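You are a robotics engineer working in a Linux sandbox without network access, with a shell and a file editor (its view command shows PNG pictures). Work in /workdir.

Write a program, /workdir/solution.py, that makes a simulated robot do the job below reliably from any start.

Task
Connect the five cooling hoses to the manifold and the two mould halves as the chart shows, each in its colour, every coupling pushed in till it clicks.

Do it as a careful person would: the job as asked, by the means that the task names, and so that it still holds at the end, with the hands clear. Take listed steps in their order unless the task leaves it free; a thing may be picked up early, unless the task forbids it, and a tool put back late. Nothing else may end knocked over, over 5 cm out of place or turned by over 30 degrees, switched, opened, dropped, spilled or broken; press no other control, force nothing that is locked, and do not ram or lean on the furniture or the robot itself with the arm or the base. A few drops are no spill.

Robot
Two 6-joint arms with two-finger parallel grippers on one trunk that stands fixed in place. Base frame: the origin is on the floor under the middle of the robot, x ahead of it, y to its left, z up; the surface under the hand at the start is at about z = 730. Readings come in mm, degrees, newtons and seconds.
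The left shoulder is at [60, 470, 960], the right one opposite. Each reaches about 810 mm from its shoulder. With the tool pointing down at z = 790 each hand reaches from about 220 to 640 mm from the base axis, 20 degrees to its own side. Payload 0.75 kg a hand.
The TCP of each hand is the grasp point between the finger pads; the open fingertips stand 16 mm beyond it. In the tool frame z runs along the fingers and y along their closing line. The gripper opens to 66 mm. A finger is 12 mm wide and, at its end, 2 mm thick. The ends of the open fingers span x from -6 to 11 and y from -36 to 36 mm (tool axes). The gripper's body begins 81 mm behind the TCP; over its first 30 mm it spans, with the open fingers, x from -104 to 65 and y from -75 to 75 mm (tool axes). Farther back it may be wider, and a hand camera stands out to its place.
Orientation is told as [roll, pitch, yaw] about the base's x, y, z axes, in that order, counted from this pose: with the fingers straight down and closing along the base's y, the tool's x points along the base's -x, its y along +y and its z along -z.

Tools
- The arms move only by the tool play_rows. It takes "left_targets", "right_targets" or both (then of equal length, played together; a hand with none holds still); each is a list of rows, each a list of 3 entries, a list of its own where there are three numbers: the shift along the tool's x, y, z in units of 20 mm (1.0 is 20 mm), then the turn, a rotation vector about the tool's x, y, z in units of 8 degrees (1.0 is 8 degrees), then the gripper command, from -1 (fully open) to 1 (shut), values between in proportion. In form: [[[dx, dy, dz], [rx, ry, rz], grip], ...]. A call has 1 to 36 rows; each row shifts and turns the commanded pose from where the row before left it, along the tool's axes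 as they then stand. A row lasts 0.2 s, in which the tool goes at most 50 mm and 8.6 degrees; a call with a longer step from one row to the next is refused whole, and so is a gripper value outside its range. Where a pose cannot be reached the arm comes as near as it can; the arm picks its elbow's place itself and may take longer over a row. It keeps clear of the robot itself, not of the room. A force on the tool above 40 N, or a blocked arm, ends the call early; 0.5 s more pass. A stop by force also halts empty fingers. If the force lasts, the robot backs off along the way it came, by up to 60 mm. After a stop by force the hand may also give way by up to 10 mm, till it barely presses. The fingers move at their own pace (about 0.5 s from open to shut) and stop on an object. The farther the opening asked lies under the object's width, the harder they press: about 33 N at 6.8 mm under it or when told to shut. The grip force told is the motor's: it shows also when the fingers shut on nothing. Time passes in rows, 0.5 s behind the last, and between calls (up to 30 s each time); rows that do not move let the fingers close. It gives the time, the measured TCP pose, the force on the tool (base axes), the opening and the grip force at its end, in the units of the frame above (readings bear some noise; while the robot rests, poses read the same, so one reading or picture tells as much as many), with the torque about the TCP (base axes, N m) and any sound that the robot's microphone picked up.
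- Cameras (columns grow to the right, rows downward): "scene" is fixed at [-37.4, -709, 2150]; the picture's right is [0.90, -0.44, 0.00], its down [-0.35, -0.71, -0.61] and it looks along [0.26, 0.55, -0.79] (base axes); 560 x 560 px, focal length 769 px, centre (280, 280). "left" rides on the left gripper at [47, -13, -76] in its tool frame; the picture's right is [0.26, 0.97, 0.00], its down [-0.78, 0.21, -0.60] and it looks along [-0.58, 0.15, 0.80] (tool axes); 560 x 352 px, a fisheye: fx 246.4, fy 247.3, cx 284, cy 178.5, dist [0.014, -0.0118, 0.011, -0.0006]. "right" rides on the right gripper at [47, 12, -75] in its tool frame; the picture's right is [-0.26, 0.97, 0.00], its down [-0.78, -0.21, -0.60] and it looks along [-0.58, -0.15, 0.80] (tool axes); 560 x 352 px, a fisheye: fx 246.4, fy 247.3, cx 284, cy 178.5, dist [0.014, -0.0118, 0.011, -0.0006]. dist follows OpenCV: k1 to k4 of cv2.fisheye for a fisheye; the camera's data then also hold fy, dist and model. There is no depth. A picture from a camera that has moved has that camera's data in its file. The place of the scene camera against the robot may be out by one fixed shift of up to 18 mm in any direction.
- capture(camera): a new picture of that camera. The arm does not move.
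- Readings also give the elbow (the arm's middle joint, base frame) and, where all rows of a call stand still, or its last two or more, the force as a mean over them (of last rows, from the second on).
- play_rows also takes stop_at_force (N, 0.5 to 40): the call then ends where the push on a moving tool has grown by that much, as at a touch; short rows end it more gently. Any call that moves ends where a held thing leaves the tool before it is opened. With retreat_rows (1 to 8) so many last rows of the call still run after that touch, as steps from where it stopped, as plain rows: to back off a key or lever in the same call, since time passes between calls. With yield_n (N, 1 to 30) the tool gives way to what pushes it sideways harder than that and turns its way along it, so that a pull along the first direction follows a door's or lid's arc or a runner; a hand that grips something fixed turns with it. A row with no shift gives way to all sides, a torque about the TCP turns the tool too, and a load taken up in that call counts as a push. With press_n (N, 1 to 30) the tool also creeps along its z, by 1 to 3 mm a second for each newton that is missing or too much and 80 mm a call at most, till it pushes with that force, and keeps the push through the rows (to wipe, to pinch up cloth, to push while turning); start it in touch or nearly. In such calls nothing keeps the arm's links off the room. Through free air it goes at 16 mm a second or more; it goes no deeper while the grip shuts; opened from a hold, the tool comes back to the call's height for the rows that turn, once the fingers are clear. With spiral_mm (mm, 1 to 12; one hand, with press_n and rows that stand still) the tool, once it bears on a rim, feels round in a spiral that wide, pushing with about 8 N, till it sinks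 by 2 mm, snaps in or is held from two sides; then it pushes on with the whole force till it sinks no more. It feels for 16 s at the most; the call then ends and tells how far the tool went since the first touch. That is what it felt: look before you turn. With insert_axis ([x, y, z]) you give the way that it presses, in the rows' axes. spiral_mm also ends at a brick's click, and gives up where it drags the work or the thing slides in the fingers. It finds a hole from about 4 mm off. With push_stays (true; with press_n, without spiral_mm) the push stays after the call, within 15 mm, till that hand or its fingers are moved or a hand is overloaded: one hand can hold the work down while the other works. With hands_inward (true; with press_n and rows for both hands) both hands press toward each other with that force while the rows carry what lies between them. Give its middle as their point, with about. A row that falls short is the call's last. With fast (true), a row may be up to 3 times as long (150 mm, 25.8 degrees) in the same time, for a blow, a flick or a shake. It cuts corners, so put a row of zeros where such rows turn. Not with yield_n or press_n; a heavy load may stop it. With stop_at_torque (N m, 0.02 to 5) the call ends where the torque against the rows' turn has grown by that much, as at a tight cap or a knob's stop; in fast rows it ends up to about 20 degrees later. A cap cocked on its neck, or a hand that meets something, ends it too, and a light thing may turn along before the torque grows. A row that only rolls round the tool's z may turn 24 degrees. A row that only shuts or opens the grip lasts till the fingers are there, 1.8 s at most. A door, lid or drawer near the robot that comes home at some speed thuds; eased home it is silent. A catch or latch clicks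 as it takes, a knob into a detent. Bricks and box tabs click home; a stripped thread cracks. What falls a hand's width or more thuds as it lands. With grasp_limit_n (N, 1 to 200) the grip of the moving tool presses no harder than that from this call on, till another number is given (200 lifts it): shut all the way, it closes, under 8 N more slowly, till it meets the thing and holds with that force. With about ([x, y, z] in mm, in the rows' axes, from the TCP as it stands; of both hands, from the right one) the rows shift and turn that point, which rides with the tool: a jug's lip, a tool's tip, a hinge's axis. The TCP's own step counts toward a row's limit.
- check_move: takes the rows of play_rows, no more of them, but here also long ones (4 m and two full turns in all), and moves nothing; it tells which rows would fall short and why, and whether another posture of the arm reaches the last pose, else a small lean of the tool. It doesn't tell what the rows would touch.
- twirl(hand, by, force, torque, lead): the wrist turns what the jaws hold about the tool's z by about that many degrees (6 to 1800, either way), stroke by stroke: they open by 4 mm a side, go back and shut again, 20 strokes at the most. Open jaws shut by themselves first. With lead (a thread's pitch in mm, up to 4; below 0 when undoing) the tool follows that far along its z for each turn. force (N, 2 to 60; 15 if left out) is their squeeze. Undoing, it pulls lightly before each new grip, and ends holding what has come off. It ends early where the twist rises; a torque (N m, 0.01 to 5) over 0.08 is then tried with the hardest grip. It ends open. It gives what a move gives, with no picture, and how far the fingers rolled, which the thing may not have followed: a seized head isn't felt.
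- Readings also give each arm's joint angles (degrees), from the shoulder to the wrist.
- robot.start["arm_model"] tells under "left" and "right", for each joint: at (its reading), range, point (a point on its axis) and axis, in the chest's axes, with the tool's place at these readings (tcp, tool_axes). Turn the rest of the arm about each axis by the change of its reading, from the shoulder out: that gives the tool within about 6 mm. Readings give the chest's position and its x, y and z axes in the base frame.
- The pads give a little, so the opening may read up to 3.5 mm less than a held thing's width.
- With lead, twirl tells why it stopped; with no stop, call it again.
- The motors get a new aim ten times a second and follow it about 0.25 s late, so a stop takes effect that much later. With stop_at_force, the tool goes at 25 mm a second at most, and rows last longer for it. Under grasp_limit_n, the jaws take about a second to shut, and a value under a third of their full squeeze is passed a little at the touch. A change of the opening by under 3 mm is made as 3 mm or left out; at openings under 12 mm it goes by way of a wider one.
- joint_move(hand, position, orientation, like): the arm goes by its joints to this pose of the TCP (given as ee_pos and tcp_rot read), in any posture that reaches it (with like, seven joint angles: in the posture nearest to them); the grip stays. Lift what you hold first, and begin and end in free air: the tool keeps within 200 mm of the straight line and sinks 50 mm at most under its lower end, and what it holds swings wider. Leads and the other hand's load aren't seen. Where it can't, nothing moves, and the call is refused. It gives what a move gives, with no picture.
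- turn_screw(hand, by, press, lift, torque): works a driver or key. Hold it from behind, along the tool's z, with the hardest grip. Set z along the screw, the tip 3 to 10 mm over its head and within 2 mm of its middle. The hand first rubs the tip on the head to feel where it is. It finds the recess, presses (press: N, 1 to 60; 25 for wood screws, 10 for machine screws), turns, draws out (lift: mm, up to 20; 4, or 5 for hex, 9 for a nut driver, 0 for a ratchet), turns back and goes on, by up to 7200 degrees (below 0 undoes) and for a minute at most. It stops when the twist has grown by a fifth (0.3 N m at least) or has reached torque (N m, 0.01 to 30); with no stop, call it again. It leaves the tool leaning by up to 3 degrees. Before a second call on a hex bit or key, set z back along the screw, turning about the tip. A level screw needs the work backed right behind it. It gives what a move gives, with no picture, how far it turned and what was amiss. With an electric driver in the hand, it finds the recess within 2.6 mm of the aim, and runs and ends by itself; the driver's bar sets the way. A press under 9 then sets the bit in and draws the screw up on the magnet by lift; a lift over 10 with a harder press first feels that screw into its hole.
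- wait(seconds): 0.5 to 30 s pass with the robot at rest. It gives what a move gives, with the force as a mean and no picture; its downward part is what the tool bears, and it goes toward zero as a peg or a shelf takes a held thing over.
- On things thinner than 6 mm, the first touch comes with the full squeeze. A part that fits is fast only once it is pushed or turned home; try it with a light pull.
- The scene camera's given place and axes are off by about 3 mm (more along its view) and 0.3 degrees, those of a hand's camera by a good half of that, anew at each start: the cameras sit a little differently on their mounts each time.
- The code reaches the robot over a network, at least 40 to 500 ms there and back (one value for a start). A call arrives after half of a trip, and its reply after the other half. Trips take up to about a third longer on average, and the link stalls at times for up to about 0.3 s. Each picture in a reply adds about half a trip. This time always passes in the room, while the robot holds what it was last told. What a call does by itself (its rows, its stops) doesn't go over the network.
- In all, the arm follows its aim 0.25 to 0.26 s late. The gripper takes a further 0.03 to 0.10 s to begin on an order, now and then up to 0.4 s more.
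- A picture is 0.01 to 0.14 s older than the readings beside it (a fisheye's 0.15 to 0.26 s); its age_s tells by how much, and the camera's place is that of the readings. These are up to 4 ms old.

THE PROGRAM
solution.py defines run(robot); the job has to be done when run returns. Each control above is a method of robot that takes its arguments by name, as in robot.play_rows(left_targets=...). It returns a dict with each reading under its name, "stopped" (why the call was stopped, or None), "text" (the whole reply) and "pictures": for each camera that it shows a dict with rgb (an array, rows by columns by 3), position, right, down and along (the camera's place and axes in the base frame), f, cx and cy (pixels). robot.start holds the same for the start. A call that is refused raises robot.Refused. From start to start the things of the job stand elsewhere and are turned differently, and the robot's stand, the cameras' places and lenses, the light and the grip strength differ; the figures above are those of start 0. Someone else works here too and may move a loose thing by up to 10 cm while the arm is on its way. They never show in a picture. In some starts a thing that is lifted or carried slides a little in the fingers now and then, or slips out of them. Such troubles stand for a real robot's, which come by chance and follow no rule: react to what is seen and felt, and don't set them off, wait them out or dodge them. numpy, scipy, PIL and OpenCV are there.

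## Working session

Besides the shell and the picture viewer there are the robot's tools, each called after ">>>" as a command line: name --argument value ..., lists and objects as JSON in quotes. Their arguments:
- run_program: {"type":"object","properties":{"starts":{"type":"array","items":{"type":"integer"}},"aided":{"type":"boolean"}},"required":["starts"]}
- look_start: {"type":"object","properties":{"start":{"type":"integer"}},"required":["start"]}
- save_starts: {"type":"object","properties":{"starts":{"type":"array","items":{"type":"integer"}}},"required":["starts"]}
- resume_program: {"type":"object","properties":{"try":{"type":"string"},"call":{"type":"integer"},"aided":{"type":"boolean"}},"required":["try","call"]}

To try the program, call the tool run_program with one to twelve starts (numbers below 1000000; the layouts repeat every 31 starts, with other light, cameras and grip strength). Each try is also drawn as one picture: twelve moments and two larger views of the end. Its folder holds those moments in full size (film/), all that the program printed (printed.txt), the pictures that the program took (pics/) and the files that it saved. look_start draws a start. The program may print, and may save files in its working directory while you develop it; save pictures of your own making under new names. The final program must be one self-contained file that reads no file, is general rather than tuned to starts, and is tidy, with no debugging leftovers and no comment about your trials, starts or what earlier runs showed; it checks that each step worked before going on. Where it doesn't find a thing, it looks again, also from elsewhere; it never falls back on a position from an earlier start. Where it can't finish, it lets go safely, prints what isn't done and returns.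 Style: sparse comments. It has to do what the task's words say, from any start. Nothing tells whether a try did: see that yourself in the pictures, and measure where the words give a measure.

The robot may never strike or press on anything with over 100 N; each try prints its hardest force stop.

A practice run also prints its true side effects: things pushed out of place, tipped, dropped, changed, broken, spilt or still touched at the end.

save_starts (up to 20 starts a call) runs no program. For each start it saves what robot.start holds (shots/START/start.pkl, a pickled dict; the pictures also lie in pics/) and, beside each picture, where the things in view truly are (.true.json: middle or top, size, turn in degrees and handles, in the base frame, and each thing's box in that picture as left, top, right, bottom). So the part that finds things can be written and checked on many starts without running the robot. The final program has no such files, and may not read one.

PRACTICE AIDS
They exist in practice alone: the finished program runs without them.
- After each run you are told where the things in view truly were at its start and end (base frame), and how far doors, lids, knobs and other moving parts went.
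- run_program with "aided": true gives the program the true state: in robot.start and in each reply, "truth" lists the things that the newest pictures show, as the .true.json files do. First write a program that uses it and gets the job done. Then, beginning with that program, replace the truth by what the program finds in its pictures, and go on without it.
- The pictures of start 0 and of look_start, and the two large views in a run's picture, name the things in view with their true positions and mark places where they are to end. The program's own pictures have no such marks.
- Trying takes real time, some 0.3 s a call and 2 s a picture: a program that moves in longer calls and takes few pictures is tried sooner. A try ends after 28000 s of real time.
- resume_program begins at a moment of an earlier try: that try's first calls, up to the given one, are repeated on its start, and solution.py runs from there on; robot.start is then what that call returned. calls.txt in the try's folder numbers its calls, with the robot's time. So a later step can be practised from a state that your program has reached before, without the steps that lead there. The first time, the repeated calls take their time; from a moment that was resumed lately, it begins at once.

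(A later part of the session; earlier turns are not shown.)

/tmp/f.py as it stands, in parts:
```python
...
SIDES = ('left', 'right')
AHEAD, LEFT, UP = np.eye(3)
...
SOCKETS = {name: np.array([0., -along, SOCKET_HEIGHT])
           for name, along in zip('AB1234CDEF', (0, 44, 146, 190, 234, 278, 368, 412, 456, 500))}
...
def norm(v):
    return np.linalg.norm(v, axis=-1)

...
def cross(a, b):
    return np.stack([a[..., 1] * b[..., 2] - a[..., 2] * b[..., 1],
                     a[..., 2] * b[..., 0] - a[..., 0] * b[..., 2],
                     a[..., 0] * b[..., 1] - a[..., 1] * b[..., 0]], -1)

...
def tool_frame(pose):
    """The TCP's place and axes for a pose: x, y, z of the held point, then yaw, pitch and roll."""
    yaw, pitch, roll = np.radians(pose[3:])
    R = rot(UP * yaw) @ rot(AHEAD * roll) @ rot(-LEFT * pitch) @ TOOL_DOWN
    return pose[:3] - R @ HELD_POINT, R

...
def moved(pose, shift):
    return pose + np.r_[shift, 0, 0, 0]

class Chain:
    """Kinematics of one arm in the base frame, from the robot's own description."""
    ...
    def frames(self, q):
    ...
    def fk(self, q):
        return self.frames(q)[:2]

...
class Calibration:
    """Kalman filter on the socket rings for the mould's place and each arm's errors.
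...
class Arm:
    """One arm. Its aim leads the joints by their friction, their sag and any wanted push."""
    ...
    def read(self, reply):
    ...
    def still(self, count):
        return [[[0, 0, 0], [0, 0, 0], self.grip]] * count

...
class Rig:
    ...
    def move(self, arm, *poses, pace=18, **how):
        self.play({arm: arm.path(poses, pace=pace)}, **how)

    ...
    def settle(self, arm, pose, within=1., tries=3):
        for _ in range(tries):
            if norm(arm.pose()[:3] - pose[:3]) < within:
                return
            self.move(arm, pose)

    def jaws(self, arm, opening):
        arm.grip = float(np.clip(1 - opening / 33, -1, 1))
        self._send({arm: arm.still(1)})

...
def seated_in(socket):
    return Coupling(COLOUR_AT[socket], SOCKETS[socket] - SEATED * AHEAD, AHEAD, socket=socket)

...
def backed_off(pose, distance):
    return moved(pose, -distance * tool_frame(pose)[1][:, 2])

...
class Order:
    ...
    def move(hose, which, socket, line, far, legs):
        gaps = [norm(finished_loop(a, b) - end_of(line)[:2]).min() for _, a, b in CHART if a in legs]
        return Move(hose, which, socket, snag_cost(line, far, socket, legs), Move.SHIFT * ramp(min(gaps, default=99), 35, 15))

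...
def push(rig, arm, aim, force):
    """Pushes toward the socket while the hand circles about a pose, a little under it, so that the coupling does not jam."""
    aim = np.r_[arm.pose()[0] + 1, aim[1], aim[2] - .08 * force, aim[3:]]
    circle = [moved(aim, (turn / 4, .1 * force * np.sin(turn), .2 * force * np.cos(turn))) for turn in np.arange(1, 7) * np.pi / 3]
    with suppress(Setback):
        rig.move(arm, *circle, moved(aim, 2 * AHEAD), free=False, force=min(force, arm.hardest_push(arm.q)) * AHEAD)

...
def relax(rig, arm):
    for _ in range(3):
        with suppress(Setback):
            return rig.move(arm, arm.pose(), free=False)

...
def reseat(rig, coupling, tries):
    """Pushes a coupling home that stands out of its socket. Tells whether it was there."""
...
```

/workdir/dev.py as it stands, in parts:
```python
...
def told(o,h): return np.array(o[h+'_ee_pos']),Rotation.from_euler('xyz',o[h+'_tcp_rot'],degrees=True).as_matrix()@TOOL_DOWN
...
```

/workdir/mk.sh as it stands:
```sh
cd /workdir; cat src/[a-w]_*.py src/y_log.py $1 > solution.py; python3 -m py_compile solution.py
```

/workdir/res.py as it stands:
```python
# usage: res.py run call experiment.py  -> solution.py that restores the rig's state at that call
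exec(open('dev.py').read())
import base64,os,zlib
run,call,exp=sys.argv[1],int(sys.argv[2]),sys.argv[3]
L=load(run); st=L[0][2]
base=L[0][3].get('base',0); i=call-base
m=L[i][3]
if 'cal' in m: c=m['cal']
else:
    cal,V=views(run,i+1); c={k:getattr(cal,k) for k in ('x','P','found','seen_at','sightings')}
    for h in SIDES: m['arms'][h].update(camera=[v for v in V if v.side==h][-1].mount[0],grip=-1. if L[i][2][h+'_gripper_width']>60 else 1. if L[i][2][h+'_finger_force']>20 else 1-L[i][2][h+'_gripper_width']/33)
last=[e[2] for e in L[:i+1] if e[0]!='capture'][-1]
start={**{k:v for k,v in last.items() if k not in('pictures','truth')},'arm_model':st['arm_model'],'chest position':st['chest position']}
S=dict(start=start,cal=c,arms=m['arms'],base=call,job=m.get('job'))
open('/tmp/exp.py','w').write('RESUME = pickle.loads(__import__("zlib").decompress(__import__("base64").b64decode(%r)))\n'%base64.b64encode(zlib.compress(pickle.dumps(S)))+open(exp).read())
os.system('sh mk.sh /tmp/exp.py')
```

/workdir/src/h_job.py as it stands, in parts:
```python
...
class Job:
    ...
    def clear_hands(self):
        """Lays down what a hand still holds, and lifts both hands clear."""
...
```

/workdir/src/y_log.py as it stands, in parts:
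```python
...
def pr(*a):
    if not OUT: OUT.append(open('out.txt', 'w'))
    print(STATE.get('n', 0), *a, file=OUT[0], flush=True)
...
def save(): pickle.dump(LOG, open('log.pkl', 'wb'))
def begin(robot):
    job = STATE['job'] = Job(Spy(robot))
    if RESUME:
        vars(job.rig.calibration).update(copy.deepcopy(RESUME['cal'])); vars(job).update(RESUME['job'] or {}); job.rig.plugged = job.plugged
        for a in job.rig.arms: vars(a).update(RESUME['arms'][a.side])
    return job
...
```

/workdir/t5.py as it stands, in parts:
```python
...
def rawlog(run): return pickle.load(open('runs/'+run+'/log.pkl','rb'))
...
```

```bash
cd /workdir; cut -c1-220 runs/039_start105/out.txt; python3 - <<'E'
exec(open('/workdir/t5.py').read().split("if __name__")[0])
L=rawlog('039_start105')
for i,e in enumerate(L):
    if e[0]=='play_rows' and 10<i<42: print(i+593, e[2]['left_ee_pos'], e[2]['left_tcp_rot'], e[2]['left_contact_force'], e[2]['left_gripper_width'], e[2]['left_finger_force'], e[2]['stopped'])
c=L[-1][3]['cal']; print(c['x'][:4], np.degrees(c['x'][4:16]))
E
```

```text
593 left [ -17. -368.   46.    0.   20.  -24.] 2.9653869291492336 83.89892130472379 24.241745689998936 [48.2 49.1 72.  -1.1 26.2 52.5]
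593 right [ -17. -368.   46.    0.   20.   24.] 3.536582758108967 78.04560679257054 23.613789049993727 [49.7 50.4 68.9 -3.5 28.6 52.3]
596 seats 1 [-12.5   0.2  -0. ] 1.05 A [-12.7   1.2  -0.1] 1.05 B [-12.3   0.4  -0.1] 1.05
599 seats 1 [-12.2   0.4  -0.1] 1.05 3 [-12.4  -0.5   0. ] 1.06 4 [-12.7   1.3   0. ] 1.06
602 seats C [-15.9  -0.2  -0.1] 1.06 D [-9.3 -0.4  0. ] 1.06 E [-10.2  -1.7   0.1] 1.06 F [-11.4  -0.8   0.1] 1.06
602 RESEAT C [ -15.9 -368.2   45.9] 4.5 cpu 2
605 reseat C [-18.1   0.6  -0.1] 1.056192787122795 TRUE [ 5.8  0.5 -2. ] tilt 90
612 ferrule 5.6 [-0.8  2.3 -1.3 -0.1  0.2  0.4]
613 push 12 [-3.4  0.3  2.3] [-12.5   1.2  -0.5]
614 push 17 [-2.4 -2.1  1.6] [-23.3   9.9   2.3]
615 push 21 [-1.8 -1.5  0.7] [-22.5   6.1   2. ]
616 push 25 [-0.9 -1.6  0. ] [-28.7   9.9   2.3]
617    ** stopped in row 4 (left hand): the arm was blocked (hand on something outside); the commanded pose is now the measured one None
617 push 28 [-5.3 -3.9 -2.6] [-3.5  2.4  0.5]
624 ferrule 5.6 [-3.7 -0.5 -2.3 -0.1 -0.5  0.2]
625 push 12 [-2.2  1.3 -0.9] [-10.1  -1.2  -1.8]
626 push 17 [-1.9  1.7 -0.5] [-10.5  -4.6  -1.2]
627 push 21 [-1.5  1.6  0.4] [-25.4   8.6   0.2]
628 push 25 [-0.3  1.6 -0.3] [-25.6   7.7  -1.7]
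629    ** None snap
629 push 28 [3.6 1.4 0.2] [-24.5   7.8  -2.5]
635 seats 1 [-12.6   0.3  -0. ] 1.05 A [-12.9   1.3  -0.1] 1.05 B [-12.5   0.5  -0.1] 1.05
638 seats 1 [-12.4   0.3  -0.1] 1.05 3 [-12.7  -0.6   0. ] 1.06 4 [-12.7   1.2   0. ] 1.06
641 seats C [-10.5  -0.5  -0.1] 1.05 D [-9.5 -1.3  0. ] 1.06 E [-11.2  -2.6   0. ] 1.06 F [-11.6  -1.6   0.1] 1.06
604 [440.3, 19.3, 837.3] [-27.1, -20.1, 8.6] [0.5, -1.5, 2.3] 22.8 0.1 None
606 [447.8, 10.7, 804.3] [-26.7, -19.7, 8.5] [-5.6, 6.6, 3.5] 22.8 0.1 None
607 [447.9, 10.6, 804.4] [-26.7, -19.7, 8.5] [-5.5, 6.2, 2.4] 22.8 0.1 None
608 [451.4, -0.8, 784.9] [-26.2, -19.9, 7.7] [-4.9, 7.6, 2.5] 22.8 0.0 None
609 [450.4, -0.7, 783.3] [-26.4, -19.7, 8.0] [6.9, -8.1, -3.9] 22.8 0.1 None
610 [450.4, -1.2, 785.2] [-27.0, -19.9, 8.1] [5.5, -8.4, -4.5] 22.8 0.1 None
611 [449.3, 1.6, 784.3] [-26.6, -19.8, 7.9] [3.2, -4.9, -3.8] 22.8 0.1 None
612 [449.7, 2.0, 784.5] [-26.3, -20.1, 7.9] [1.6, -3.1, -0.6] 5.6 28.5 None
613 [453.3, 0.1, 790.1] [-26.3, -20.1, 7.8] [-12.5, 1.2, -0.5] 5.6 28.9 None
614 [454.7, -1.6, 789.2] [-25.9, -20.0, 7.4] [-23.3, 9.9, 2.3] 5.6 29.0 None
615 [454.9, -1.6, 788.5] [-26.2, -20.4, 7.3] [-22.5, 6.1, 2.0] 5.6 28.3 None
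616 [455.9, -1.6, 787.8] [-26.1, -20.3, 7.0] [-28.7, 9.9, 2.3] 5.6 28.4 None
617 [451.5, -3.9, 785.2] [-25.9, -20.1, 6.6] [-3.5, 2.4, 0.5] 5.6 29.0 stopped in row 4 (left hand): the arm was blocked (hand on something outside); the commanded pose is now the measured one
618 [451.9, -4.0, 784.1] [-26.1, -20.1, 6.7] [-3.6, -0.1, 4.9] 5.6 29.3 None
619 [460.1, 1.8, 783.4] [-26.6, -20.4, 7.8] [0.4, -2.0, 3.0] 22.4 0.1 None
620 [461.3, 2.8, 783.6] [-27.0, -19.7, 8.8] [2.4, -3.7, -0.6] 22.4 0.0 None
621 [462.2, 3.5, 783.6] [-26.6, -20.4, 8.2] [4.6, -5.1, -2.1] 22.4 0.1 None
622 [457.0, 1.1, 782.7] [-26.3, -19.9, 8.0] [3.4, -3.6, -2.8] 22.4 0.0 None
623 [455.6, 1.8, 782.1] [-26.1, -19.5, 8.0] [2.4, -3.2, -4.1] 22.4 0.1 None
624 [454.3, -0.4, 783.5] [-26.3, -19.5, 7.7] [2.4, -5.8, 0.4] 5.6 29.3 None
625 [454.6, 1.2, 786.4] [-26.1, -19.9, 7.7] [-10.1, -1.2, -1.8] 5.6 28.9 None
626 [454.9, 1.5, 786.8] [-26.0, -20.0, 7.6] [-10.5, -4.6, -1.2] 5.6 29.0 None
627 [455.5, 1.6, 787.7] [-25.8, -19.8, 7.2] [-25.4, 8.6, 0.2] 5.6 28.8 None
628 [456.6, 1.4, 787.0] [-25.7, -19.9, 7.7] [-25.6, 7.7, -1.7] 5.6 29.1 None
629 [460.6, 1.2, 787.5] [-25.4, -19.9, 7.6] [-24.5, 7.8, -2.5] 5.6 28.8 None
630 [460.0, -0.0, 785.4] [-25.7, -20.0, 7.5] [3.7, -5.9, -3.0] 5.6 29.0 None
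631 [459.4, 1.6, 784.3] [-25.2, -19.7, 7.4] [1.1, -1.4, -1.3] 25.4 0.1 None
632 [443.7, 21.2, 915.0] [-24.7, -19.7, 7.7] [-1.0, 1.0, -4.0] 25.4 0.2 None
633 [505.7, 308.9, 915.7] [0.0, -2.4, 0.7] [8.1, -2.4, -1.3] 65.3 0.1 None
634 [506.1, 303.3, 880.3] [0.4, -2.9, -0.8] [1.2, -0.3, 2.3] 65.3 0.1 None
[501.8 371.9 731.1   0. ] [-0.8 -0.6  0.3  1.7  2.2 -1.   0.   0.  -0.   0.  -0.  -0. ]
```

```bash
cd /workdir && grep -ln "press_n" -r src old/*.py old/*/ runs/*/solution.py 2>/dev/null | head; grep -h "blocked" runs/03[3-6]*/out.txt | wc -l; cat > st17.py <<'E'
# which push clicked, by socket and arm
import re,glob,collections
C=collections.defaultdict(list)
for f in sorted(glob.glob('runs/03[1-6]*/out.txt')):
    sock=None
    L=open(f).read().splitlines()
    for i,l in enumerate(L):
        w=l.split()
        if len(w)>4 and w[1]=='PLUG': sock,side,fer=w[3],w[4],0
        if len(w)>2 and w[1]=='RESEAT': sock=None
        if len(w)>2 and w[1]=='ferrule': fer+=1
        if sock and 'snap' in l:
            n=L[i+1].split()
            C[sock,side].append(('F%d:'%fer if fer else '')+(n[2] if n[1]=='push' else n[1])); sock=None
for k in sorted(C): print(k,sorted(collections.Counter(C[k]).items()))
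E
python3 st17.py; grep -h -B1 -A1 "blocked" runs/03[3-6]*/out.txt | cut -c1-150 | head -40
```

```text
src/z_e3.py
old/src_0045/z_e3.py
old/src_0200/z_e3.py
old/src_0410/z_e3.py
old/src_0530/z_e3.py
old/src_0630/z_e3.py
old/src_0810/z_e3.py
old/src_1015/z_e3.py
old/src_2145/z_e3.py
old/src_2330/z_e3.py
1
('1', 'left') [('14', 1), ('17', 16), ('20', 5), ('23', 1), ('F1:25', 2)]
('2', 'left') [('17', 13), ('20', 9), ('23', 2), ('F1:21', 2)]
('3', 'left') [('14', 1), ('17', 18), ('20', 4), ('23', 1), ('F1:25', 1), ('F2:17', 1)]
('4', 'left') [('14', 1), ('17', 15), ('20', 5), ('23', 2), ('F1:21', 3), ('F1:25', 1)]
('A', 'left') [('14', 6), ('17', 14), ('20', 3), ('F1:21', 2), ('F1:25', 1)]
('B', 'left') [('14', 4), ('17', 12), ('20', 5), ('23', 3), ('F1:17', 1), ('F1:21', 1), ('survey', 1)]
('C', 'left') [('17', 15), ('20', 3)]
('C', 'right') [('17', 1), ('20', 3), ('23', 1), ('F1:21', 1), ('F1:25', 2), ('F1:28', 1)]
('D', 'left') [('17', 2), ('20', 11), ('23', 3), ('F1:21', 2), ('F1:28', 1)]
('D', 'right') [('17', 3), ('20', 3), ('F1:21', 1), ('F1:28', 1), ('F2:25', 1)]
('E', 'left') [('17', 4), ('20', 7), ('23', 2), ('F1:12', 1), ('F1:17', 1), ('F1:21', 3), ('F1:25', 2), ('F1:28', 1), ('F2:21', 2), ('survey', 1)]
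('E', 'right') [('17', 1), ('20', 1), ('23', 2), ('F1:17', 1)]
('F', 'left') [('17', 1), ('20', 1), ('23', 1)]
('F', 'right') [('17', 7), ('20', 12), ('23', 1), ('F1:17', 1), ('F1:21', 2), ('F1:25', 1), ('F1:28', 1)]
157 push 25 [ 0.5 -2.   2.8] [-17.2   3.6  -1. ]
158    ** stopped in row 6 (right hand): the arm was blocked (hand on something outside); the commanded pose is now the measured one None
158 push 28 [-0.6 -0.8  0.2] [-5.5 -5.   3.9]
```

```bash
cd /workdir && cat src/z_e3.py; for r in runs/0*/solution.py; do grep -l "press_n" $r; done; d=$(grep -l press_n runs/*/solution.py | head -3); for f in $d; do cat $(dirname $f)/out.txt $(dirname $f)/printed.txt 2>/dev/null | cut -c1-250 | head -40; done
```

```text
def mkplug(rig, arm, socket, colour, centre, pitch=20):
    P = Plugging.__new__(Plugging); P.rig, P.arm, P.socket = rig, arm, socket
    P.way = [plugging_pose(arm, socket, pitch)[0]]
    P.held = P.taken = Coupling(colour, np.array(centre, float), np.array([-np.cos(np.radians(pitch)), 0, np.sin(np.radians(pitch))]))
    P.tip_error = np.zeros(3)
    return P
def tru(P):
    o = P.rig.robot.capture(camera=P.arm.side)
    cs = [t for t in o['truth'] if t['name'] == P.held.colour + ' hose coupling']
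    c = max(cs, key=lambda t: t['centre'][0] + 3 * t['centre'][2])
    h = min((np.array(p) for t in o['truth'] if t['name'] == P.held.colour + ' hose' for p in t['corners']), key=lambda p: norm(p - c['centre']))
    return 'TRUE %s tilt %s rear %s' % (np.array(c['centre']), c['tilt'], h - c['centre'])
def run(robot):
    job = begin(robot); rig = job.rig; arm = rig.arms[0]
    try:
        P = mkplug(rig, arm, 'B', 'red', (-3.6, .4, 15.6))
        pr('cal', rig.calibration.x[:4], tru(P))
        for across, press in (((0, 0), 10), ((0, 4), 10), ((0, -4), 10), ((4, 0), 10), ((-3, 3), 14), ((0, 0), 20), ((0, 0), 25)):
            for d in (-10, -6, -5): rig.move(arm, P.pose_for(d, *across))
            pr('before', across, P.tip(), arm.force, tru(P))
            t0 = STATE['reply']['clock']
            r = rig.robot.play_rows(left_targets=arm.still(5), press_n=press, spiral_mm=6, insert_axis=(AHEAD @ tool_frame(arm.pose())[1]).tolist())
            arm.read(r)
            pr('after', press, P.tip(), arm.force, 'dt %.1f' % (r['clock'] - t0), tru(P)); pr(r['text'][:700])
            if r.get('heard'): break
            r = rig.robot.wait(seconds=1); arm.read(r); pr('wait', P.tip(), arm.force)
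            arm.reset_aim()
            rig.move(arm, P.pose_for(-14, 0, 0), pace=4); pr('back', P.tip())
            rig.move(arm, P.pose_for(-16, 0, -6), pace=4); P.look()
    except Exception: pr(traceback.format_exc())
    finally: save()
runs/016_start7/solution.py
runs/017_start7/solution.py
41 cal [516.  370.4 730.8  -0. ] TRUE [467. 327. 770.] tilt 91 rear [-24.   0.  -1.]
45 before (0, 0) [-5.   0.  -0.3] [-5.   1.8  2.3] TRUE [479. 328. 777.] tilt 92 rear [-24.   0.  -1.]
46    ** stopped in row 5 (left hand): it sank and bears again, or is held from two sides; the commanded pose is now the measured one None
47 after 10 [12.7  0.7 -4.6] [-1.7  0.5  2.1] dt 14.2 TRUE [495. 328. 774.] tilt 93 rear [-24.   0.  -1.]
47 clock: 79.6
left_ee_pos: [488.9, 328.5, 782.4]
left_tcp_rot: [4.5, -16.1, -5.5]
left_contact_force: [-1.7, 0.5, 2.1]
left_mean force: [-14.48, 2.67, 2.78]
left_ft_torque: [-0.04, -0.05, -0.02]
left_gripper_width: 14.3
left_finger_force: 32.5
left_joint angles: [22.1, 29.1, 0.0, 108.0, -18.0, 29.9, 31.9]
left_elbow: [242.9, 395.0, 1193.1]
right_ee_pos: [285.7, -430.4, 962.5]
right_tcp_rot: [-0.7, -0.1, -4.1]
right_contact_force: [0.5, 0.9, -0.1]
right_mean force: [1.42, 0.78, -0.16]
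right_ft_torque: [0.0, 0.06, 0.0]
right_gripper_width: 66.0
right_finger_force: 0.1
right_joint angles: [10.6, -21.4, 0.0, 130.6, -0.7, 70.9, 14.8]
right_elbow: [7.1, -480.0, 1261.1]
left joints allow a turn about
48 wait [12.7  0.7 -4.5] [-0.9  0.9  0.6]
49 back [-13.8   1.3  -2.5]
51 held [-2.8  0.3 15.5] from [-3.6  0.4 15.6] ang [-0.1 19.8] m 1.06 ['B', '2', '3'] now [-15.2  -0.5  -3.8] TRUE [-9.3  0.6  1. ] tilt 92
55 before (0, 4) [-4.9  0.9  4.4] [-4.4  1.6  1.6] TRUE [478. 328. 782.] tilt 92 rear [-24.   0.  -1.]
56    ** stopped in row 5 (left hand): it sank and bears again, or is held from two sides; the commanded pose is now the measured one None
57 after 10 [ 9.1  0.4 -3.4] [-2.6  0.9  2.1] dt 4.0 TRUE [492. 328. 775.] tilt 90 rear [-24.   0.   0.]
57 clock: 92.1
left_ee_pos: [485.7, 328.7, 783.6]
left_tcp_rot: [4.4, -16.2, -5.7]
left_contact_force: [-2.6, 0.9, 2.1]
left_mean force: [-11.21, 2.63, 1.51]
left_ft_torque: [-0.04, -0.17, -0.05]
left_gripper_width: 14.3
left_finger_force: 32.7
left_joint angles: [22.3, 28.4, 0.0, 108.8, -18.0, 29.7, 31.9]
left_elbow: [240.9, 395.9, 1195.1]
43 before 3 [-4.  -0.8  7.2] [-5.   2.3  2.1] TRUE [480. 327. 784.] tilt 92 rear [-24.   0.  -1.]
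45 touch [ 2.3  0.5 -3.9] [-8.3  2.5  4. ] TRUE [486. 328. 774.] tilt 93 rear [-24.   0.  -1.]
47 V3 {'press_n': 10} [  4.7   0.4 -10.1] [-16.8   3.9   4.5] [-15.06, 3.34, 5.31] dt 3.7 TRUE [487. 328. 770.] tilt 103 rear [-23.   0.  -5.]
47       
48 back [ -5.6   2.  -12.2]
50 held [-1.1  0.1 15.5] from [-3.6  0.4 15.6] ang [ 0.8 19.9] m 0.24 ['B', '2', '3'] now [-18.3   0.3  -6.6] TRUE [-7.3  0.3  3.7] tilt 105
53 before 2 [-4.2 -1.   6. ] [-5.   1.8  0.9] TRUE [481. 327. 786.] tilt 105 rear [-24.   0.  -6.]
55 touch [-1.  -1.2 -6.3] [-10.5   1.9   3.4] TRUE [483. 327. 774.] tilt 104 rear [-23.   1.  -6.]
57 V2 {'press_n': 10, 'yield_n': 1} [  2.4  -0.  -11.3] [-17.    3.6   4.1] [-15.56, 3.51, 3.01] dt 3.7 TRUE [487. 328. 770.] tilt 103 rear [-24.   1.  -5.]
57       
58 back [ -9.    1.  -12.6]
60 held [-1.   0.3 15.5] from [-3.6  0.4 15.6] ang [ 0.9 19.9] m 0.24 ['B', '2', '3'] now [-16.6   0.1  -5.5] TRUE [-7.   0.3  3.6] tilt 105
63 before 4 [-4.  -1.1  6.1] [-5.5  2.4  2.4] TRUE [481. 326. 786.] tilt 105 rear [-24.   1.  -6.]
65 touch [-1.  -1.6 -3.8] [-11.8   2.5   3.8] TRUE [483. 326. 778.] tilt 108 rear [-22.   1.  -8.]
67 V4 [-0.7 -1.9 -4. ] [-12.4  -0.2  -3.5] TRUE [483. 326. 778.] tilt 109 rear [-22.   1.  -8.]
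69 V4 [-0.8 -2.2 -4. ] [-12.3  -0.4  -3.5] TRUE [483. 326. 778.] tilt 109 rear [-22.   1.  -8.]
71 V4 [-0.7 -2.7 -3.7] [-12.8   1.3  -3.4] TRUE [483. 325. 778.] tilt 109 rear [-22.   1.  -8.]
72 back [-22.3   0.4  -3.9]
74 held [-0.8  0.5 15.5] from [-3.6  0.4 15.6] ang [ 0.9 19.9] m 0.22 ['3', '2'] now [-17.6  -1.2  -4.4] TRUE [-7.   0.4  4.6] tilt 109
77 before 1 [-5.  -1.2  6.5] [-5.7  0.8  1.4] TRUE [480. 326. 787.] tilt 110 rear [-23.   1.  -8.]
79 touch [-0.9 -2.1 -4.8] [-12.    2.6   3.8] TRUE [483. 325. 777.] tilt 110 rear [-22.   1.  -8.]
81 V1 {'press_n': 10, 'spiral_mm': 2} [ 3.2 -3.1 -6.7] [-17.8   1.2   1.2] [-15.56, 1.57, -0.18] dt 17.0 TRUE [486. 325. 779.] tilt 124 rear [-21.   1. -13.]
81       
82 back [-1.7 -0.3  1.4]
84 held [ 2.2  0.4 15.6] from [-3.6  0.4 15.6] ang [ 1.  19.9] m 0.16 ['3', '2'] now [-16.9  -4.8  -1.5] TRUE [-6.7  1.   7.8] tilt 128
84 Traceback (most recent call last):
  File "solution.py", line 1535, in run
    rig.move(arm, P.pose_for(-16, 0, -6), pace=4); P.look()
                                                   ~~~~~~^^
  File "solution.py", line 1204, in look
    raise Setback('the coupling is not seen in the fingers')
<run_path>.Setback: the coupling is not seen in the fingers
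```

```bash
cd /workdir && cat > st18.py <<'E'
exec(open('/workdir/t5.py').read().split("if __name__")[0])
for run in sys.argv[1:]:
    L=rawlog(run); st=L[0][2]; cal=Calibration({h:Chain(st['arm_model'][h],np.array(st['chest position'])) for h in SIDES}); out=[]
    for h in SIDES:
        a=Arm(h,cal,st); D=[]; F=[]
        for n,k,o,m in L[1:]:
            if n!='play_rows' or h+'_targets' not in k: continue
            a.read(o); lead=(m['arms'][h]['aim']-a.q)
            if o['stopped'] and 'blocked' in o['stopped']: print('   blocked',h,np.degrees(lead))
            if abs(lead[0])>np.radians(3.5) and not o['stopped']:
                p,R,axes,pts=a.chain.frames(a.q); tau=-cross(axes,p-pts)@a.force/1000
                D.append((np.degrees(abs(lead[0])),tau[0]/lead[0],np.degrees(np.abs(lead[1:]).max()),norm(a.chain.fk(m['arms'][h]['aim'])[0]-p)))
            if o[h+'_finger_force']>20: F.append(o[h+'_finger_force'])
        if D: D=np.array(D); out.append('%s n%d k1 %.0f±%.0f maxlead %.1f other %.1f mm %.0f grip %.0f'%(h,len(D),np.median(D[:,1]),D[:,1].std(),D[:,0].max(),D[:,2].max(),D[:,3].max(),np.median(F)))
    print(run,*out,sep=' | ')
E
python3 st18.py 039_start105 $(ls runs | grep -E "^03[356]" | grep -vE "start(70|71|72)")
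```

```text
   blocked left [-8.2  0.3 -0.2 -2.1 -2.7  0.4]
039_start105 | left n8 k1 81±7 maxlead 7.6 other 2.7 mm 84 grip 29
033_start35 | left n10 k1 82±5 maxlead 5.9 other 2.2 mm 74 grip 33 | right n2 k1 75±0 maxlead 4.5 other 2.0 mm 53 grip 33
033_start39 | left n16 k1 80±7 maxlead 6.7 other 2.1 mm 85 grip 33 | right n5 k1 80±4 maxlead 5.6 other 2.9 mm 70 grip 33
033_start40 | left n15 k1 79±6 maxlead 6.7 other 2.3 mm 83 grip 33 | right n3 k1 83±3 maxlead 5.1 other 2.7 mm 61 grip 33
033_start43 | left n17 k1 79±6 maxlead 7.0 other 2.8 mm 91 grip 33 | right n3 k1 71±5 maxlead 4.4 other 2.7 mm 52 grip 33
033_start48 | left n16 k1 77±4 maxlead 5.8 other 2.1 mm 73 grip 30
033_start49 | left n18 k1 80±4 maxlead 6.9 other 2.9 mm 92 grip 33 | right n6 k1 76±5 maxlead 5.6 other 2.6 mm 61 grip 33
035_start51 | left n7 k1 78±7 maxlead 6.5 other 2.2 mm 81 grip 31 | right n13 k1 78±4 maxlead 6.6 other 2.6 mm 81 grip 31
035_start56 | left n14 k1 77±6 maxlead 5.9 other 2.6 mm 72 grip 33 | right n6 k1 78±3 maxlead 5.4 other 2.9 mm 65 grip 33
035_start57 | left n6 k1 75±3 maxlead 7.2 other 2.3 mm 90 grip 33 | right n5 k1 74±3 maxlead 4.5 other 2.7 mm 55 grip 33
035_start58 | left n35 k1 78±6 maxlead 7.2 other 3.0 mm 92 grip 33
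035_start61 | left n20 k1 75±5 maxlead 7.1 other 2.8 mm 87 grip 32 | right n7 k1 83±5 maxlead 6.3 other 2.5 mm 80 grip 32
035_start79 | left n12 k1 77±7 maxlead 6.7 other 2.4 mm 86 grip 28
036_start63 | left n19 k1 78±5 maxlead 7.4 other 2.7 mm 87 grip 33 | right n8 k1 75±4 maxlead 6.6 other 3.0 mm 78 grip 33
036_start64 | left n5 k1 76±1 maxlead 5.6 other 1.6 mm 63 grip 33 | right n11 k1 72±6 maxlead 7.1 other 3.4 mm 77 grip 33
   blocked right [-7.1  0.4 -2.4 -1.8  0.3 -0.5]
036_start65 | left n4 k1 76±1 maxlead 4.8 other 2.6 mm 52 grip 30 | right n19 k1 78±5 maxlead 6.1 other 2.6 mm 75 grip 30
036_start66 | left n22 k1 76±4 maxlead 7.0 other 2.8 mm 87 grip 30 | right n2 k1 75±2 maxlead 4.3 other 2.3 mm 52 grip 30
036_start73 | left n8 k1 78±8 maxlead 5.9 other 2.4 mm 70 grip 33 | right n6 k1 75±3 maxlead 7.1 other 3.5 mm 75 grip 33
036_start74 | left n10 k1 83±6 maxlead 6.4 other 2.7 mm 83 grip 33 | right n15 k1 81±5 maxlead 6.8 other 3.6 mm 78 grip 33
036_start75 | left n16 k1 77±3 maxlead 6.4 other 2.3 mm 74 grip 33 | right n5 k1 81±9 maxlead 6.9 other 4.0 mm 76 grip 33
036_start76 | left n22 k1 77±5 maxlead 7.4 other 2.7 mm 88 grip 33 | right n11 k1 78±5 maxlead 6.9 other 2.2 mm 82 grip 33
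036_start77 | left n12 k1 78±3 maxlead 7.1 other 2.6 mm 85 grip 33 | right n10 k1 75±9 maxlead 6.1 other 3.1 mm 70 grip 33
```

```bash
cd /workdir && cat > src/z_s2.py <<'E'
def tru(rig, arm, socket):
    o = rig.robot.capture(camera=arm.side)
    want = np.array([497, 372 + SOCKETS[socket][1], 775])
    c = min([t for t in o['truth'] if t['name'].endswith('coupling')], key=lambda t: norm(t['centre'] - want))
    return 'TRUE %s tilt %s' % (c['centre'], c['tilt'])
def exp(rig, arm, rear, tries=3):
    socket = STATE['socket']
    pose = backed_off(moved(rear, -6 * AHEAD), -3)
    rig.jaws(arm, 23); rig.move(arm, pose, pace=6); rig.settle(arm, pose); rig.jaws(arm, 0)
    pr('ferrule', arm.opening, arm.pose() - pose, tru(rig, arm, socket))
    aim = moved(pose, (0, 0, 2))
    push(rig, arm, aim, 12); pr('push 12', arm.pose() - pose, arm.force)
    for force in STATE['forces']:
        t0 = STATE['reply']['clock']
        if force > 0:
            with suppress(Setback):
                rig.move(arm, np.r_[arm.pose()[0] + 1, aim[1:]], free=False, force=force * AHEAD, rest=0)
            pr('shove', force, arm.pose() - pose, arm.force, np.degrees(arm.aim - arm.q), 'dt %.1f' % (STATE['reply']['clock'] - t0), tru(rig, arm, socket))
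        else:
            r = rig.robot.play_rows(**{arm.side + '_targets': arm.still(12)}, press_n=-force, insert_axis=(AHEAD @ tool_frame(arm.pose())[1]).tolist())
            arm.read(r); pr('press', force, arm.pose() - pose, arm.force, r.get(arm.side + '_mean force'), 'dt %.1f' % (r['clock'] - t0), r['text'][-600:].replace('\n', ' / '), tru(rig, arm, socket))
            arm.aim = arm.q
        relax(rig, arm)
    return True
push_from_behind = exp
def run(robot):
    job = begin(robot)
    for a in job.rig.arms: a.aim = a.q
    job.plugged.add('C')
    try:
        STATE.update(socket='C', forces=(36, 27, 30, 33, 36, -22, -30))
        c = seated_in('C'); c.centre[0] = -17; reseat(job.rig, c, 1); job.clear_hands()
    except Exception: pr(traceback.format_exc())
    finally: save()
E
python3 res.py 037_start105 593 src/z_s2.py
```

```text
(no output)
```

>>> resume_program --try "037_start105" --call 593 --aided true

```text
start 105: the program ran to its end; ended at 1002 s after 35 calls; force stops 0; side effects: none; picture: runs/040_start105/film.png
truly, at the start (base frame, mm): blue hose middle [286.0, 180.0, 734.0]; blue hose coupling middle [300.0, 413.0, 738.0], turned 177.0 degrees; blue hose coupling middle [275.0, -54.0, 738.0], turned -3.0 degrees; blue hose middle [337.0, 67.0, 734.0]; blue hose coupling middle [317.0, 300.0, 738.0], turned -175.0 degrees; blue hose coupling middle [360.0, -166.0, 738.0], turned 5.0 degrees; red hose middle [405.0, 235.0, 735.0]; red hose coupling middle [434.0, 467.0, 738.0], turned 174.0 degrees; red hose coupling middle [374.0, 3.0, 738.0], turned -8.0 degrees; red hose middle [415.0, -5.0, 736.0]; red hose coupling middle [357.0, 221.0, 738.0], turned -145.0 degrees; red hose coupling middle [452.0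, -236.0, 738.0], turned 6.0 degrees; yellow hose middle [451.0, 160.0, 735.0]; yellow hose coupling middle [449.0, 309.0, 738.0], turned 0.0 degrees; yellow hose coupling middle [452.0, 11.0, 738.0], turned -179.0 degrees; green riser block middle [320.0, -345.0, 755.0], turned -90.0 degrees
truly, at the end (base frame, mm): blue hose middle [280.0, 118.0, 737.0]; blue hose coupling middle [256.0, 332.0, 738.0], turned 167.0 degrees; blue hose coupling middle [425.0, -44.0, 739.0], turned 58.0 degrees; blue hose middle [378.0, 296.0, 753.0]; blue hose coupling middle [497.0, 372.0, 775.0], turned 88.0 degrees; blue hose coupling middle [497.0, 226.0, 775.0], turned 95.0 degrees; red hose middle [395.0, 197.0, 760.0]; red hose coupling middle [497.0, 328.0, 775.0], turned -84.0 degrees; red hose coupling middle [496.0, 137.0, 775.0], turned 91.0 degrees; red hose middle [385.0, -5.0, 758.0]; red hose coupling middle [497.0, 94.0, 774.0], turned -92.0 degrees; red hose coupling middle [496.0, -126.0, 775.0], turned -92.0 degrees; yellow hose middle [415.0, -62.0, 764.0]; yellow hose coupling middle [497.0, -39.0, 775.0], turned 88.0 degrees; yellow hose coupling middle [496.0, -84.0, 775.0], turned 93.0 degrees; green riser block middle [320.0, -345.0, 755.0], turned -90.0 degrees
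```

```bash
cd /workdir; cut -c1-900 runs/$(ls runs | tail -1)/out.txt
```

```text
596 reseat C [-18.3   0.4   0. ] 1.0559198403371086 TRUE [ 6.1  0.7 -2.1] tilt 90
604 ferrule 5.6 [-1.3  1.  -1.8 -0.1 -0.2  0.3] TRUE [491.0, 6.0, 775.0] tilt 91
605 push 12 [ 2.   0.3  2.4 -0.1  0.3  0.2] [-13.7   4.9   1.6]
606    ** stopped in row 2 (left hand): the arm was blocked (hand on something outside); the commanded pose is now the measured one None
607 shove 36 [-0.  -2.4  1.5 -1.4  0.7  0.9] [ 2.1 -4.  -0.2] [0. 0. 0. 0. 0. 0.] dt 1.3 TRUE [491.0, 4.0, 776.0] tilt 87
610 shove 27 [ 3.6  4.4 -3.6 -0.3  0.5  0.3] [-11.  -12.1  -4.2] [-7.1 -1.1 -0.7 -2.6 -0.9  1.1] dt 1.4 TRUE [491.0, 6.0, 774.0] tilt 94
613 shove 30 [-51.4   6.6  -9.2   0.2   0.2   0.7] [ 5.1 -7.  -3.7] [-7.5 -2.4  0.8 -4.1 -1.4  2.6] dt 1.2 TRUE [497.0, -39.0, 775.0] tilt 90
616 shove 33 [-94.7   6.1  -7.2   0.3  -0.4   0.2] [ 4.2 -6.  -4.3] [-7.4 -2.1  0.5 -6.5 -0.7  5.3] dt 1.0 TRUE [497.0, -39.0, 775.0] tilt 90
619 shove 36 [-113.    10.4   -5.3    1.8   -1.     0.4] [ 4.  -7.3 -4.7] [-6.9 -1.8  0.6 -8.  -0.8  6.7] dt 1.3 TRUE [497.0, -39.0, 775.0] tilt 90
622 press -22 [-121.1  -18.4  -20.6   -3.8   -5.3    1.6] [-4.6  6.9  1.1] [2.11, 6.09, 2.04] dt 3.0 nt angles: [61.6, 41.5, 0.0, 91.4, -4.0, 18.7, 63.1] / left_elbow: [176.1, 256.0, 1144.9] / right_ee_pos: [296.4, -432.4, 962.4] / right_tcp_rot: [-3.6, -1.9, 2.9] / right_contact_force: [-1.5, 0.9, -0.7] / right_mean force: [-0.65, -0.13, 0.05] / right_ft_torque: [0.0, 0.01, -0.03] / right_gripper_width: 65.3 / right_finger_force: 0.0 / right_joint angles: [12.3, -20.3, 0.0, 129.8, -4.1, 69.3, 10.8] / right_elbow: [13.1, -480.1, 1262.1] / left joints allow a turn about the tool's z of: [240.0, -110.0] / chest position: [0.1, -0.1, 960.0] / chest axes: [[1.0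, 0.0, 0.0], [0.0, 1.0, 0.0], [0.0, 0.0, 1.0]] / stops so far: 2 TRUE [497.0, -39.0, 775.0] tilt 90
625 press -30 [-58.8 -16.9 -25.3  -3.9  -6.4   1.5] [-5.1  7.   2.7] [-4.66, 5.47, 2.16] dt 2.9  angles: [54.7, 47.0, 0.0, 80.9, 5.6, 24.4, 48.2] / left_elbow: [209.8, 258.0, 1121.2] / right_ee_pos: [296.4, -432.4, 962.4] / right_tcp_rot: [-3.6, -1.9, 2.9] / right_contact_force: [-1.1, 0.8, -0.3] / right_mean force: [-0.49, -0.11, -0.08] / right_ft_torque: [0.04, -0.02, -0.07] / right_gripper_width: 65.3 / right_finger_force: 0.0 / right_joint angles: [12.3, -20.2, 0.0, 129.8, -4.1, 69.3, 10.8] / right_elbow: [13.1, -480.1, 1262.1] / left joints allow a turn about the tool's z of: [220.0, -120.0] / chest position: [0.1, -0.1, 960.0] / chest axes: [[1.0, 0.0, 0.0], [0.0, 1.0, 0.0], [0.0, 0.0, 1.0]] / stops so far: 2 TRUE [497.0, -39.0, 775.0] tilt 90
```

```bash
cd /workdir && python3 - <<'E'
exec(open('/workdir/t5.py').read().split("if __name__")[0])
L=rawlog('040_start105')
for i,e in enumerate(L):
    if 10<i<26: print(i+593, e[0], e[1], e[2].get('clock'), e[2].get('left_ee_pos'), e[2].get('left_contact_force'), e[2].get('left_gripper_width'), e[2]['stopped'], e[2].get('stops so far'), [k for k in e[2] if not k.startswith(('left_','right_','chest'))] if i in(13,16,17,18) else '')
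L=rawlog('039_start105')
print([e[2].get('stops so far') for e in L])
E
tail -36 runs/040_start105/calls.txt | tr '\n' ';'
```

```text
604 capture {'camera': 'left'} None None None None None None 
605 play_rows {'left_targets': 9} 975.6 [452.4, 0.2, 788.2] [-13.7, 4.9, 1.6] 5.6 None 1 
606 play_rows {'left_targets': 2} 976.9 [450.4, -2.6, 787.4] [2.1, -4.0, -0.2] 5.6 stopped in row 2 (left hand): the arm was blocked (hand on something outside); the commanded pose is now the measured one 2 ['stopped', 'clock', "left joints allow a turn about the tool's z of", 'stops so far', 'stopped in row 2 (left hand)', 'truth', 'pictures']
607 capture {'camera': 'left'} None None None None None None 
608 play_rows {'left_targets': 2} 978.1 [449.5, -0.8, 782.8] [-0.8, -2.3, 3.8] 5.6 None 2 
609 play_rows {'left_targets': 4} 979.5 [454.0, 4.3, 782.2] [-11.0, -12.1, -4.2] 5.6 None 2 ['stopped', 'clock', "left joints allow a turn about the tool's z of", 'stops so far', 'truth', 'pictures']
610 capture {'camera': 'left'} None None None None None None ['stopped', 'taken', 'truth', 'pictures']
611 play_rows {'left_targets': 3} 981.3 [385.9, -35.7, 765.9] [1.7, -1.2, 2.3] 5.6 None 2 ['stopped', 'clock', "left joints allow a turn about the tool's z of", 'stops so far', 'truth', 'pictures']
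612 play_rows {'left_targets': 3} 982.5 [397.3, 5.2, 776.9] [5.1, -7.0, -3.7] 5.6 None 2 
613 capture {'camera': 'left'} None None None None None None 
614 play_rows {'left_targets': 3} 983.9 [340.5, -26.6, 770.8] [2.8, -1.3, 2.5] 5.6 None 2 
615 play_rows {'left_targets': 2} 984.9 [352.6, 4.2, 778.9] [4.2, -6.0, -4.3] 5.6 None 2 
616 capture {'camera': 'left'} None None None None None None 
617 play_rows {'left_targets': 3} 986.2 [313.7, -12.8, 774.4] [7.9, -3.6, 0.3] 5.6 None 2 
618 play_rows {'left_targets': 3} 987.5 [333.6, 8.2, 780.7] [4.0, -7.3, -4.7] 5.6 None 2 
[1, 1, 1, None, 1, 1, None, 1, 1, None, 1, 1, None, 1, 1, 1, 1, 1, 1, 1, 1, 1, 1, 1, 2, 2, 2, 2, 2, 2, 2, 2, 2, 2, 2, 2, 2, 2, 2, 2, 2, 2, None, 2, 2, None, 2, 2, None]
593 961.2 s play_rows;594 962.7 s play_rows;595 964.9 s play_rows;596 965.0 s capture;597 966.6 s play_rows;598 967.4 s play_rows;599 969.0 s play_rows;600 970.0 s play_rows;601 971.0 s play_rows;602 972.0 s play_rows;603 973.0 s play_rows;604 973.1 s capture;605 975.6 s play_rows;606 976.9 s play_rows;607 977.0 s capture;608 978.1 s play_rows;609 979.5 s play_rows;610 979.6 s capture;611 981.3 s play_rows;612 982.5 s play_rows;613 982.6 s capture;614 983.9 s play_rows;615 984.9 s play_rows;616 985.0 s capture;617 986.2 s play_rows;618 987.5 s play_rows;619 987.6 s capture;620 988.9 s play_rows;621 991.9 s play_rows;622 992.0 s capture;623 993.1 s play_rows;624 996.0 s play_rows;625 996.1 s capture;626 997.2 s play_rows;627 998.2 s play_rows;628 1001.6 s play_rows;
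```

```bash
cd /workdir && cat > st19.py <<'E'
exec(open('/workdir/t5.py').read().split("if __name__")[0])
A=[]
for run in sys.argv[1:]:
    L=rawlog(run); st=L[0][2]; cal=Calibration({h:Chain(st['arm_model'][h],np.array(st['chest position'])) for h in SIDES})
    for h in SIDES:
        a=Arm(h,cal,st); prev=None
        for i,(n,k,o,m) in enumerate(L[1:]):
            if n!='play_rows': continue
            a.read(o); lead=(m['arms'][h]['aim']-a.q); p=a.told[0]; mm=norm(a.chain.fk(m['arms'][h]['aim'])[0]-p)
            if prev and prev[0]>45: A.append((prev[0],prev[2],mm,(p-prev[1])[0],norm(p-prev[1]),run,i+1+L[0][3]['base'],h,i-prev[3]))
            prev=(mm,p,np.degrees(lead[0]),i)
print(len(A))
for r in sorted(A,key=lambda r:r[3])[:8]: print('lead %.0f (%.1f deg) -> %.0f ; dx %.0f |%.0f|'%r[:5],*r[5:])
print()
for r in sorted(A,key=lambda r:-r[0])[:12]: print('lead %.0f (%.1f deg) -> %.0f ; dx %.0f |%.0f|'%r[:5],*r[5:])
E
python3 st19.py 039_start105 $(ls runs | grep -E "^03[1356]" | grep -vE "start(70|71|72)")
```

```text
464
lead 68 (-5.8 deg) -> 6 ; dx -6 |6| 036_start74 624 right 1
lead 78 (-6.6 deg) -> 8 ; dx -4 |5| 036_start63 573 right 1
lead 80 (-6.7 deg) -> 9 ; dx -4 |5| 036_start76 502 right 1
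lead 84 (-7.6 deg) -> 91 ; dx -4 |6| 039_start105 617 left 1
lead 75 (-7.1 deg) -> 7 ; dx -4 |5| 036_start73 580 right 1
lead 79 (-6.4 deg) -> 5 ; dx -4 |4| 031_start34 480 right 1
lead 67 (-6.3 deg) -> 6 ; dx -4 |4| 035_start61 371 left 1
lead 62 (-5.8 deg) -> 6 ; dx -4 |4| 035_start56 128 left 1

lead 92 (-7.2 deg) -> 8 ; dx -0 |0| 035_start58 443 left 1
lead 92 (-6.9 deg) -> 5 ; dx -0 |2| 033_start49 61 left 1
lead 91 (-7.0 deg) -> 5 ; dx 0 |1| 033_start43 62 left 1
lead 91 (-8.2 deg) -> 14 ; dx 0 |1| 039_start105 618 left 1
lead 90 (-7.0 deg) -> 92 ; dx 2 |2| 035_start58 442 left 1
lead 90 (-7.2 deg) -> 3 ; dx 4 |5| 035_start57 193 left 1
lead 89 (-6.8 deg) -> 91 ; dx 0 |1| 033_start43 61 left 1
lead 88 (-6.9 deg) -> 5 ; dx -0 |2| 033_start43 117 left 1
lead 88 (-6.9 deg) -> 6 ; dx 0 |0| 036_start76 73 left 1
lead 88 (-6.9 deg) -> 88 ; dx 3 |4| 036_start76 72 left 1
lead 87 (-6.6 deg) -> 92 ; dx 0 |0| 033_start49 60 left 1
lead 87 (-7.0 deg) -> 5 ; dx -1 |1| 031_start52 70 left 1
```

```bash
cd /workdir && cat > st20.py <<'E'
exec(open('/workdir/t5.py').read().split("if __name__")[0])
A=[];P=[]
for run in sys.argv[1:]:
    L=rawlog(run); st=L[0][2]; cal=Calibration({h:Chain(st['arm_model'][h],np.array(st['chest position'])) for h in SIDES})
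    pushes={int(l.split()[0]) for l in open('runs/%s/out.txt'%run) if l.split()[1:2]==['push']}
    for h in SIDES:
        a=Arm(h,cal,st)
        for i,(n,k,o,m) in enumerate(L[1:]):
            if n!='play_rows' or h+'_targets' not in k or o['stopped']: continue
            if i+1+L[0][3]['base'] not in pushes: continue
            a.read(o); s=m['arms'][h]; lead=s['aim']-a.q-s['sag']
            p,R,axes,pts=a.chain.frames(a.q); tau=-cross(axes,p-pts)@a.force/1000-axes@np.array(o[h+'_ft_torque'])
            A.append(np.r_[lead,tau,s['lean']])
A=np.array(A); print(len(A)); np.set_printoptions(precision=3)
for j in range(6):
    X=np.c_[A[:,j],np.ones(len(A))]; c=np.linalg.lstsq(X,A[:,6+j],rcond=None)[0]; print(j,'k %.0f off %.2f'%tuple(c),'res %.2f'%np.std(X@c-A[:,6+j]),'lead sd %.2f deg'%np.degrees(A[:,j].std()),'mean %.2f'%np.degrees(A[:,j].mean()), 'inverse k %.0f'%(1/np.polyfit(A[:,6+j],A[:,j],1)[0]))
E
python3 st20.py $(ls runs | grep -E "^03[356]" | grep -vE "start(70|71|72)"); grep -n "STIFFNESS =" old/*/d_arm.py
```

```text
1196
0 k 78 off 0.10 res 0.45 lead sd 1.72 deg mean -3.07 inverse k 81
1 k 133 off -2.23 res 1.00 lead sd 0.28 deg mean 0.09 inverse k 442
2 k 148 off -2.52 res 1.38 lead sd 0.54 deg mean -1.11 inverse k 294
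3 k 33 off -0.47 res 0.36 lead sd 0.67 deg mean -1.11 inverse k 62
4 k 71 off -1.39 res 0.62 lead sd 0.53 deg mean -0.94 inverse k 135
5 k 0 off -0.03 res 0.07 lead sd 0.50 deg mean 0.13 inverse k 122
old/src_0045/d_arm.py:11:    STIFFNESS = np.array([100, 250, 230, 40, 130, 35.])
old/src_0200/d_arm.py:11:    STIFFNESS = np.array([100, 250, 230, 40, 130, 35.])
old/src_0410/d_arm.py:11:    STIFFNESS = np.array([100, 250, 230, 40, 130, 35.])
old/src_0530/d_arm.py:11:    STIFFNESS = np.array([100, 250, 230, 40, 130, 35.])
old/src_0630/d_arm.py:11:    STIFFNESS = np.array([100, 250, 230, 40, 130, 35.])
old/src_0810/d_arm.py:11:    STIFFNESS = np.array([100, 250, 230, 40, 130, 35.])
old/src_1015/d_arm.py:11:    STIFFNESS = np.array([100, 250, 230, 40, 130, 35.])
old/src_1926/d_arm.py:11:    STIFFNESS = np.array([100, 250, 230, 40, 130, 35.])
old/src_2145/d_arm.py:11:    STIFFNESS = np.array([100, 250, 230, 40, 130, 35.])
old/src_2330/d_arm.py:11:    STIFFNESS = np.array([100, 250, 230, 40, 130, 35.])
```

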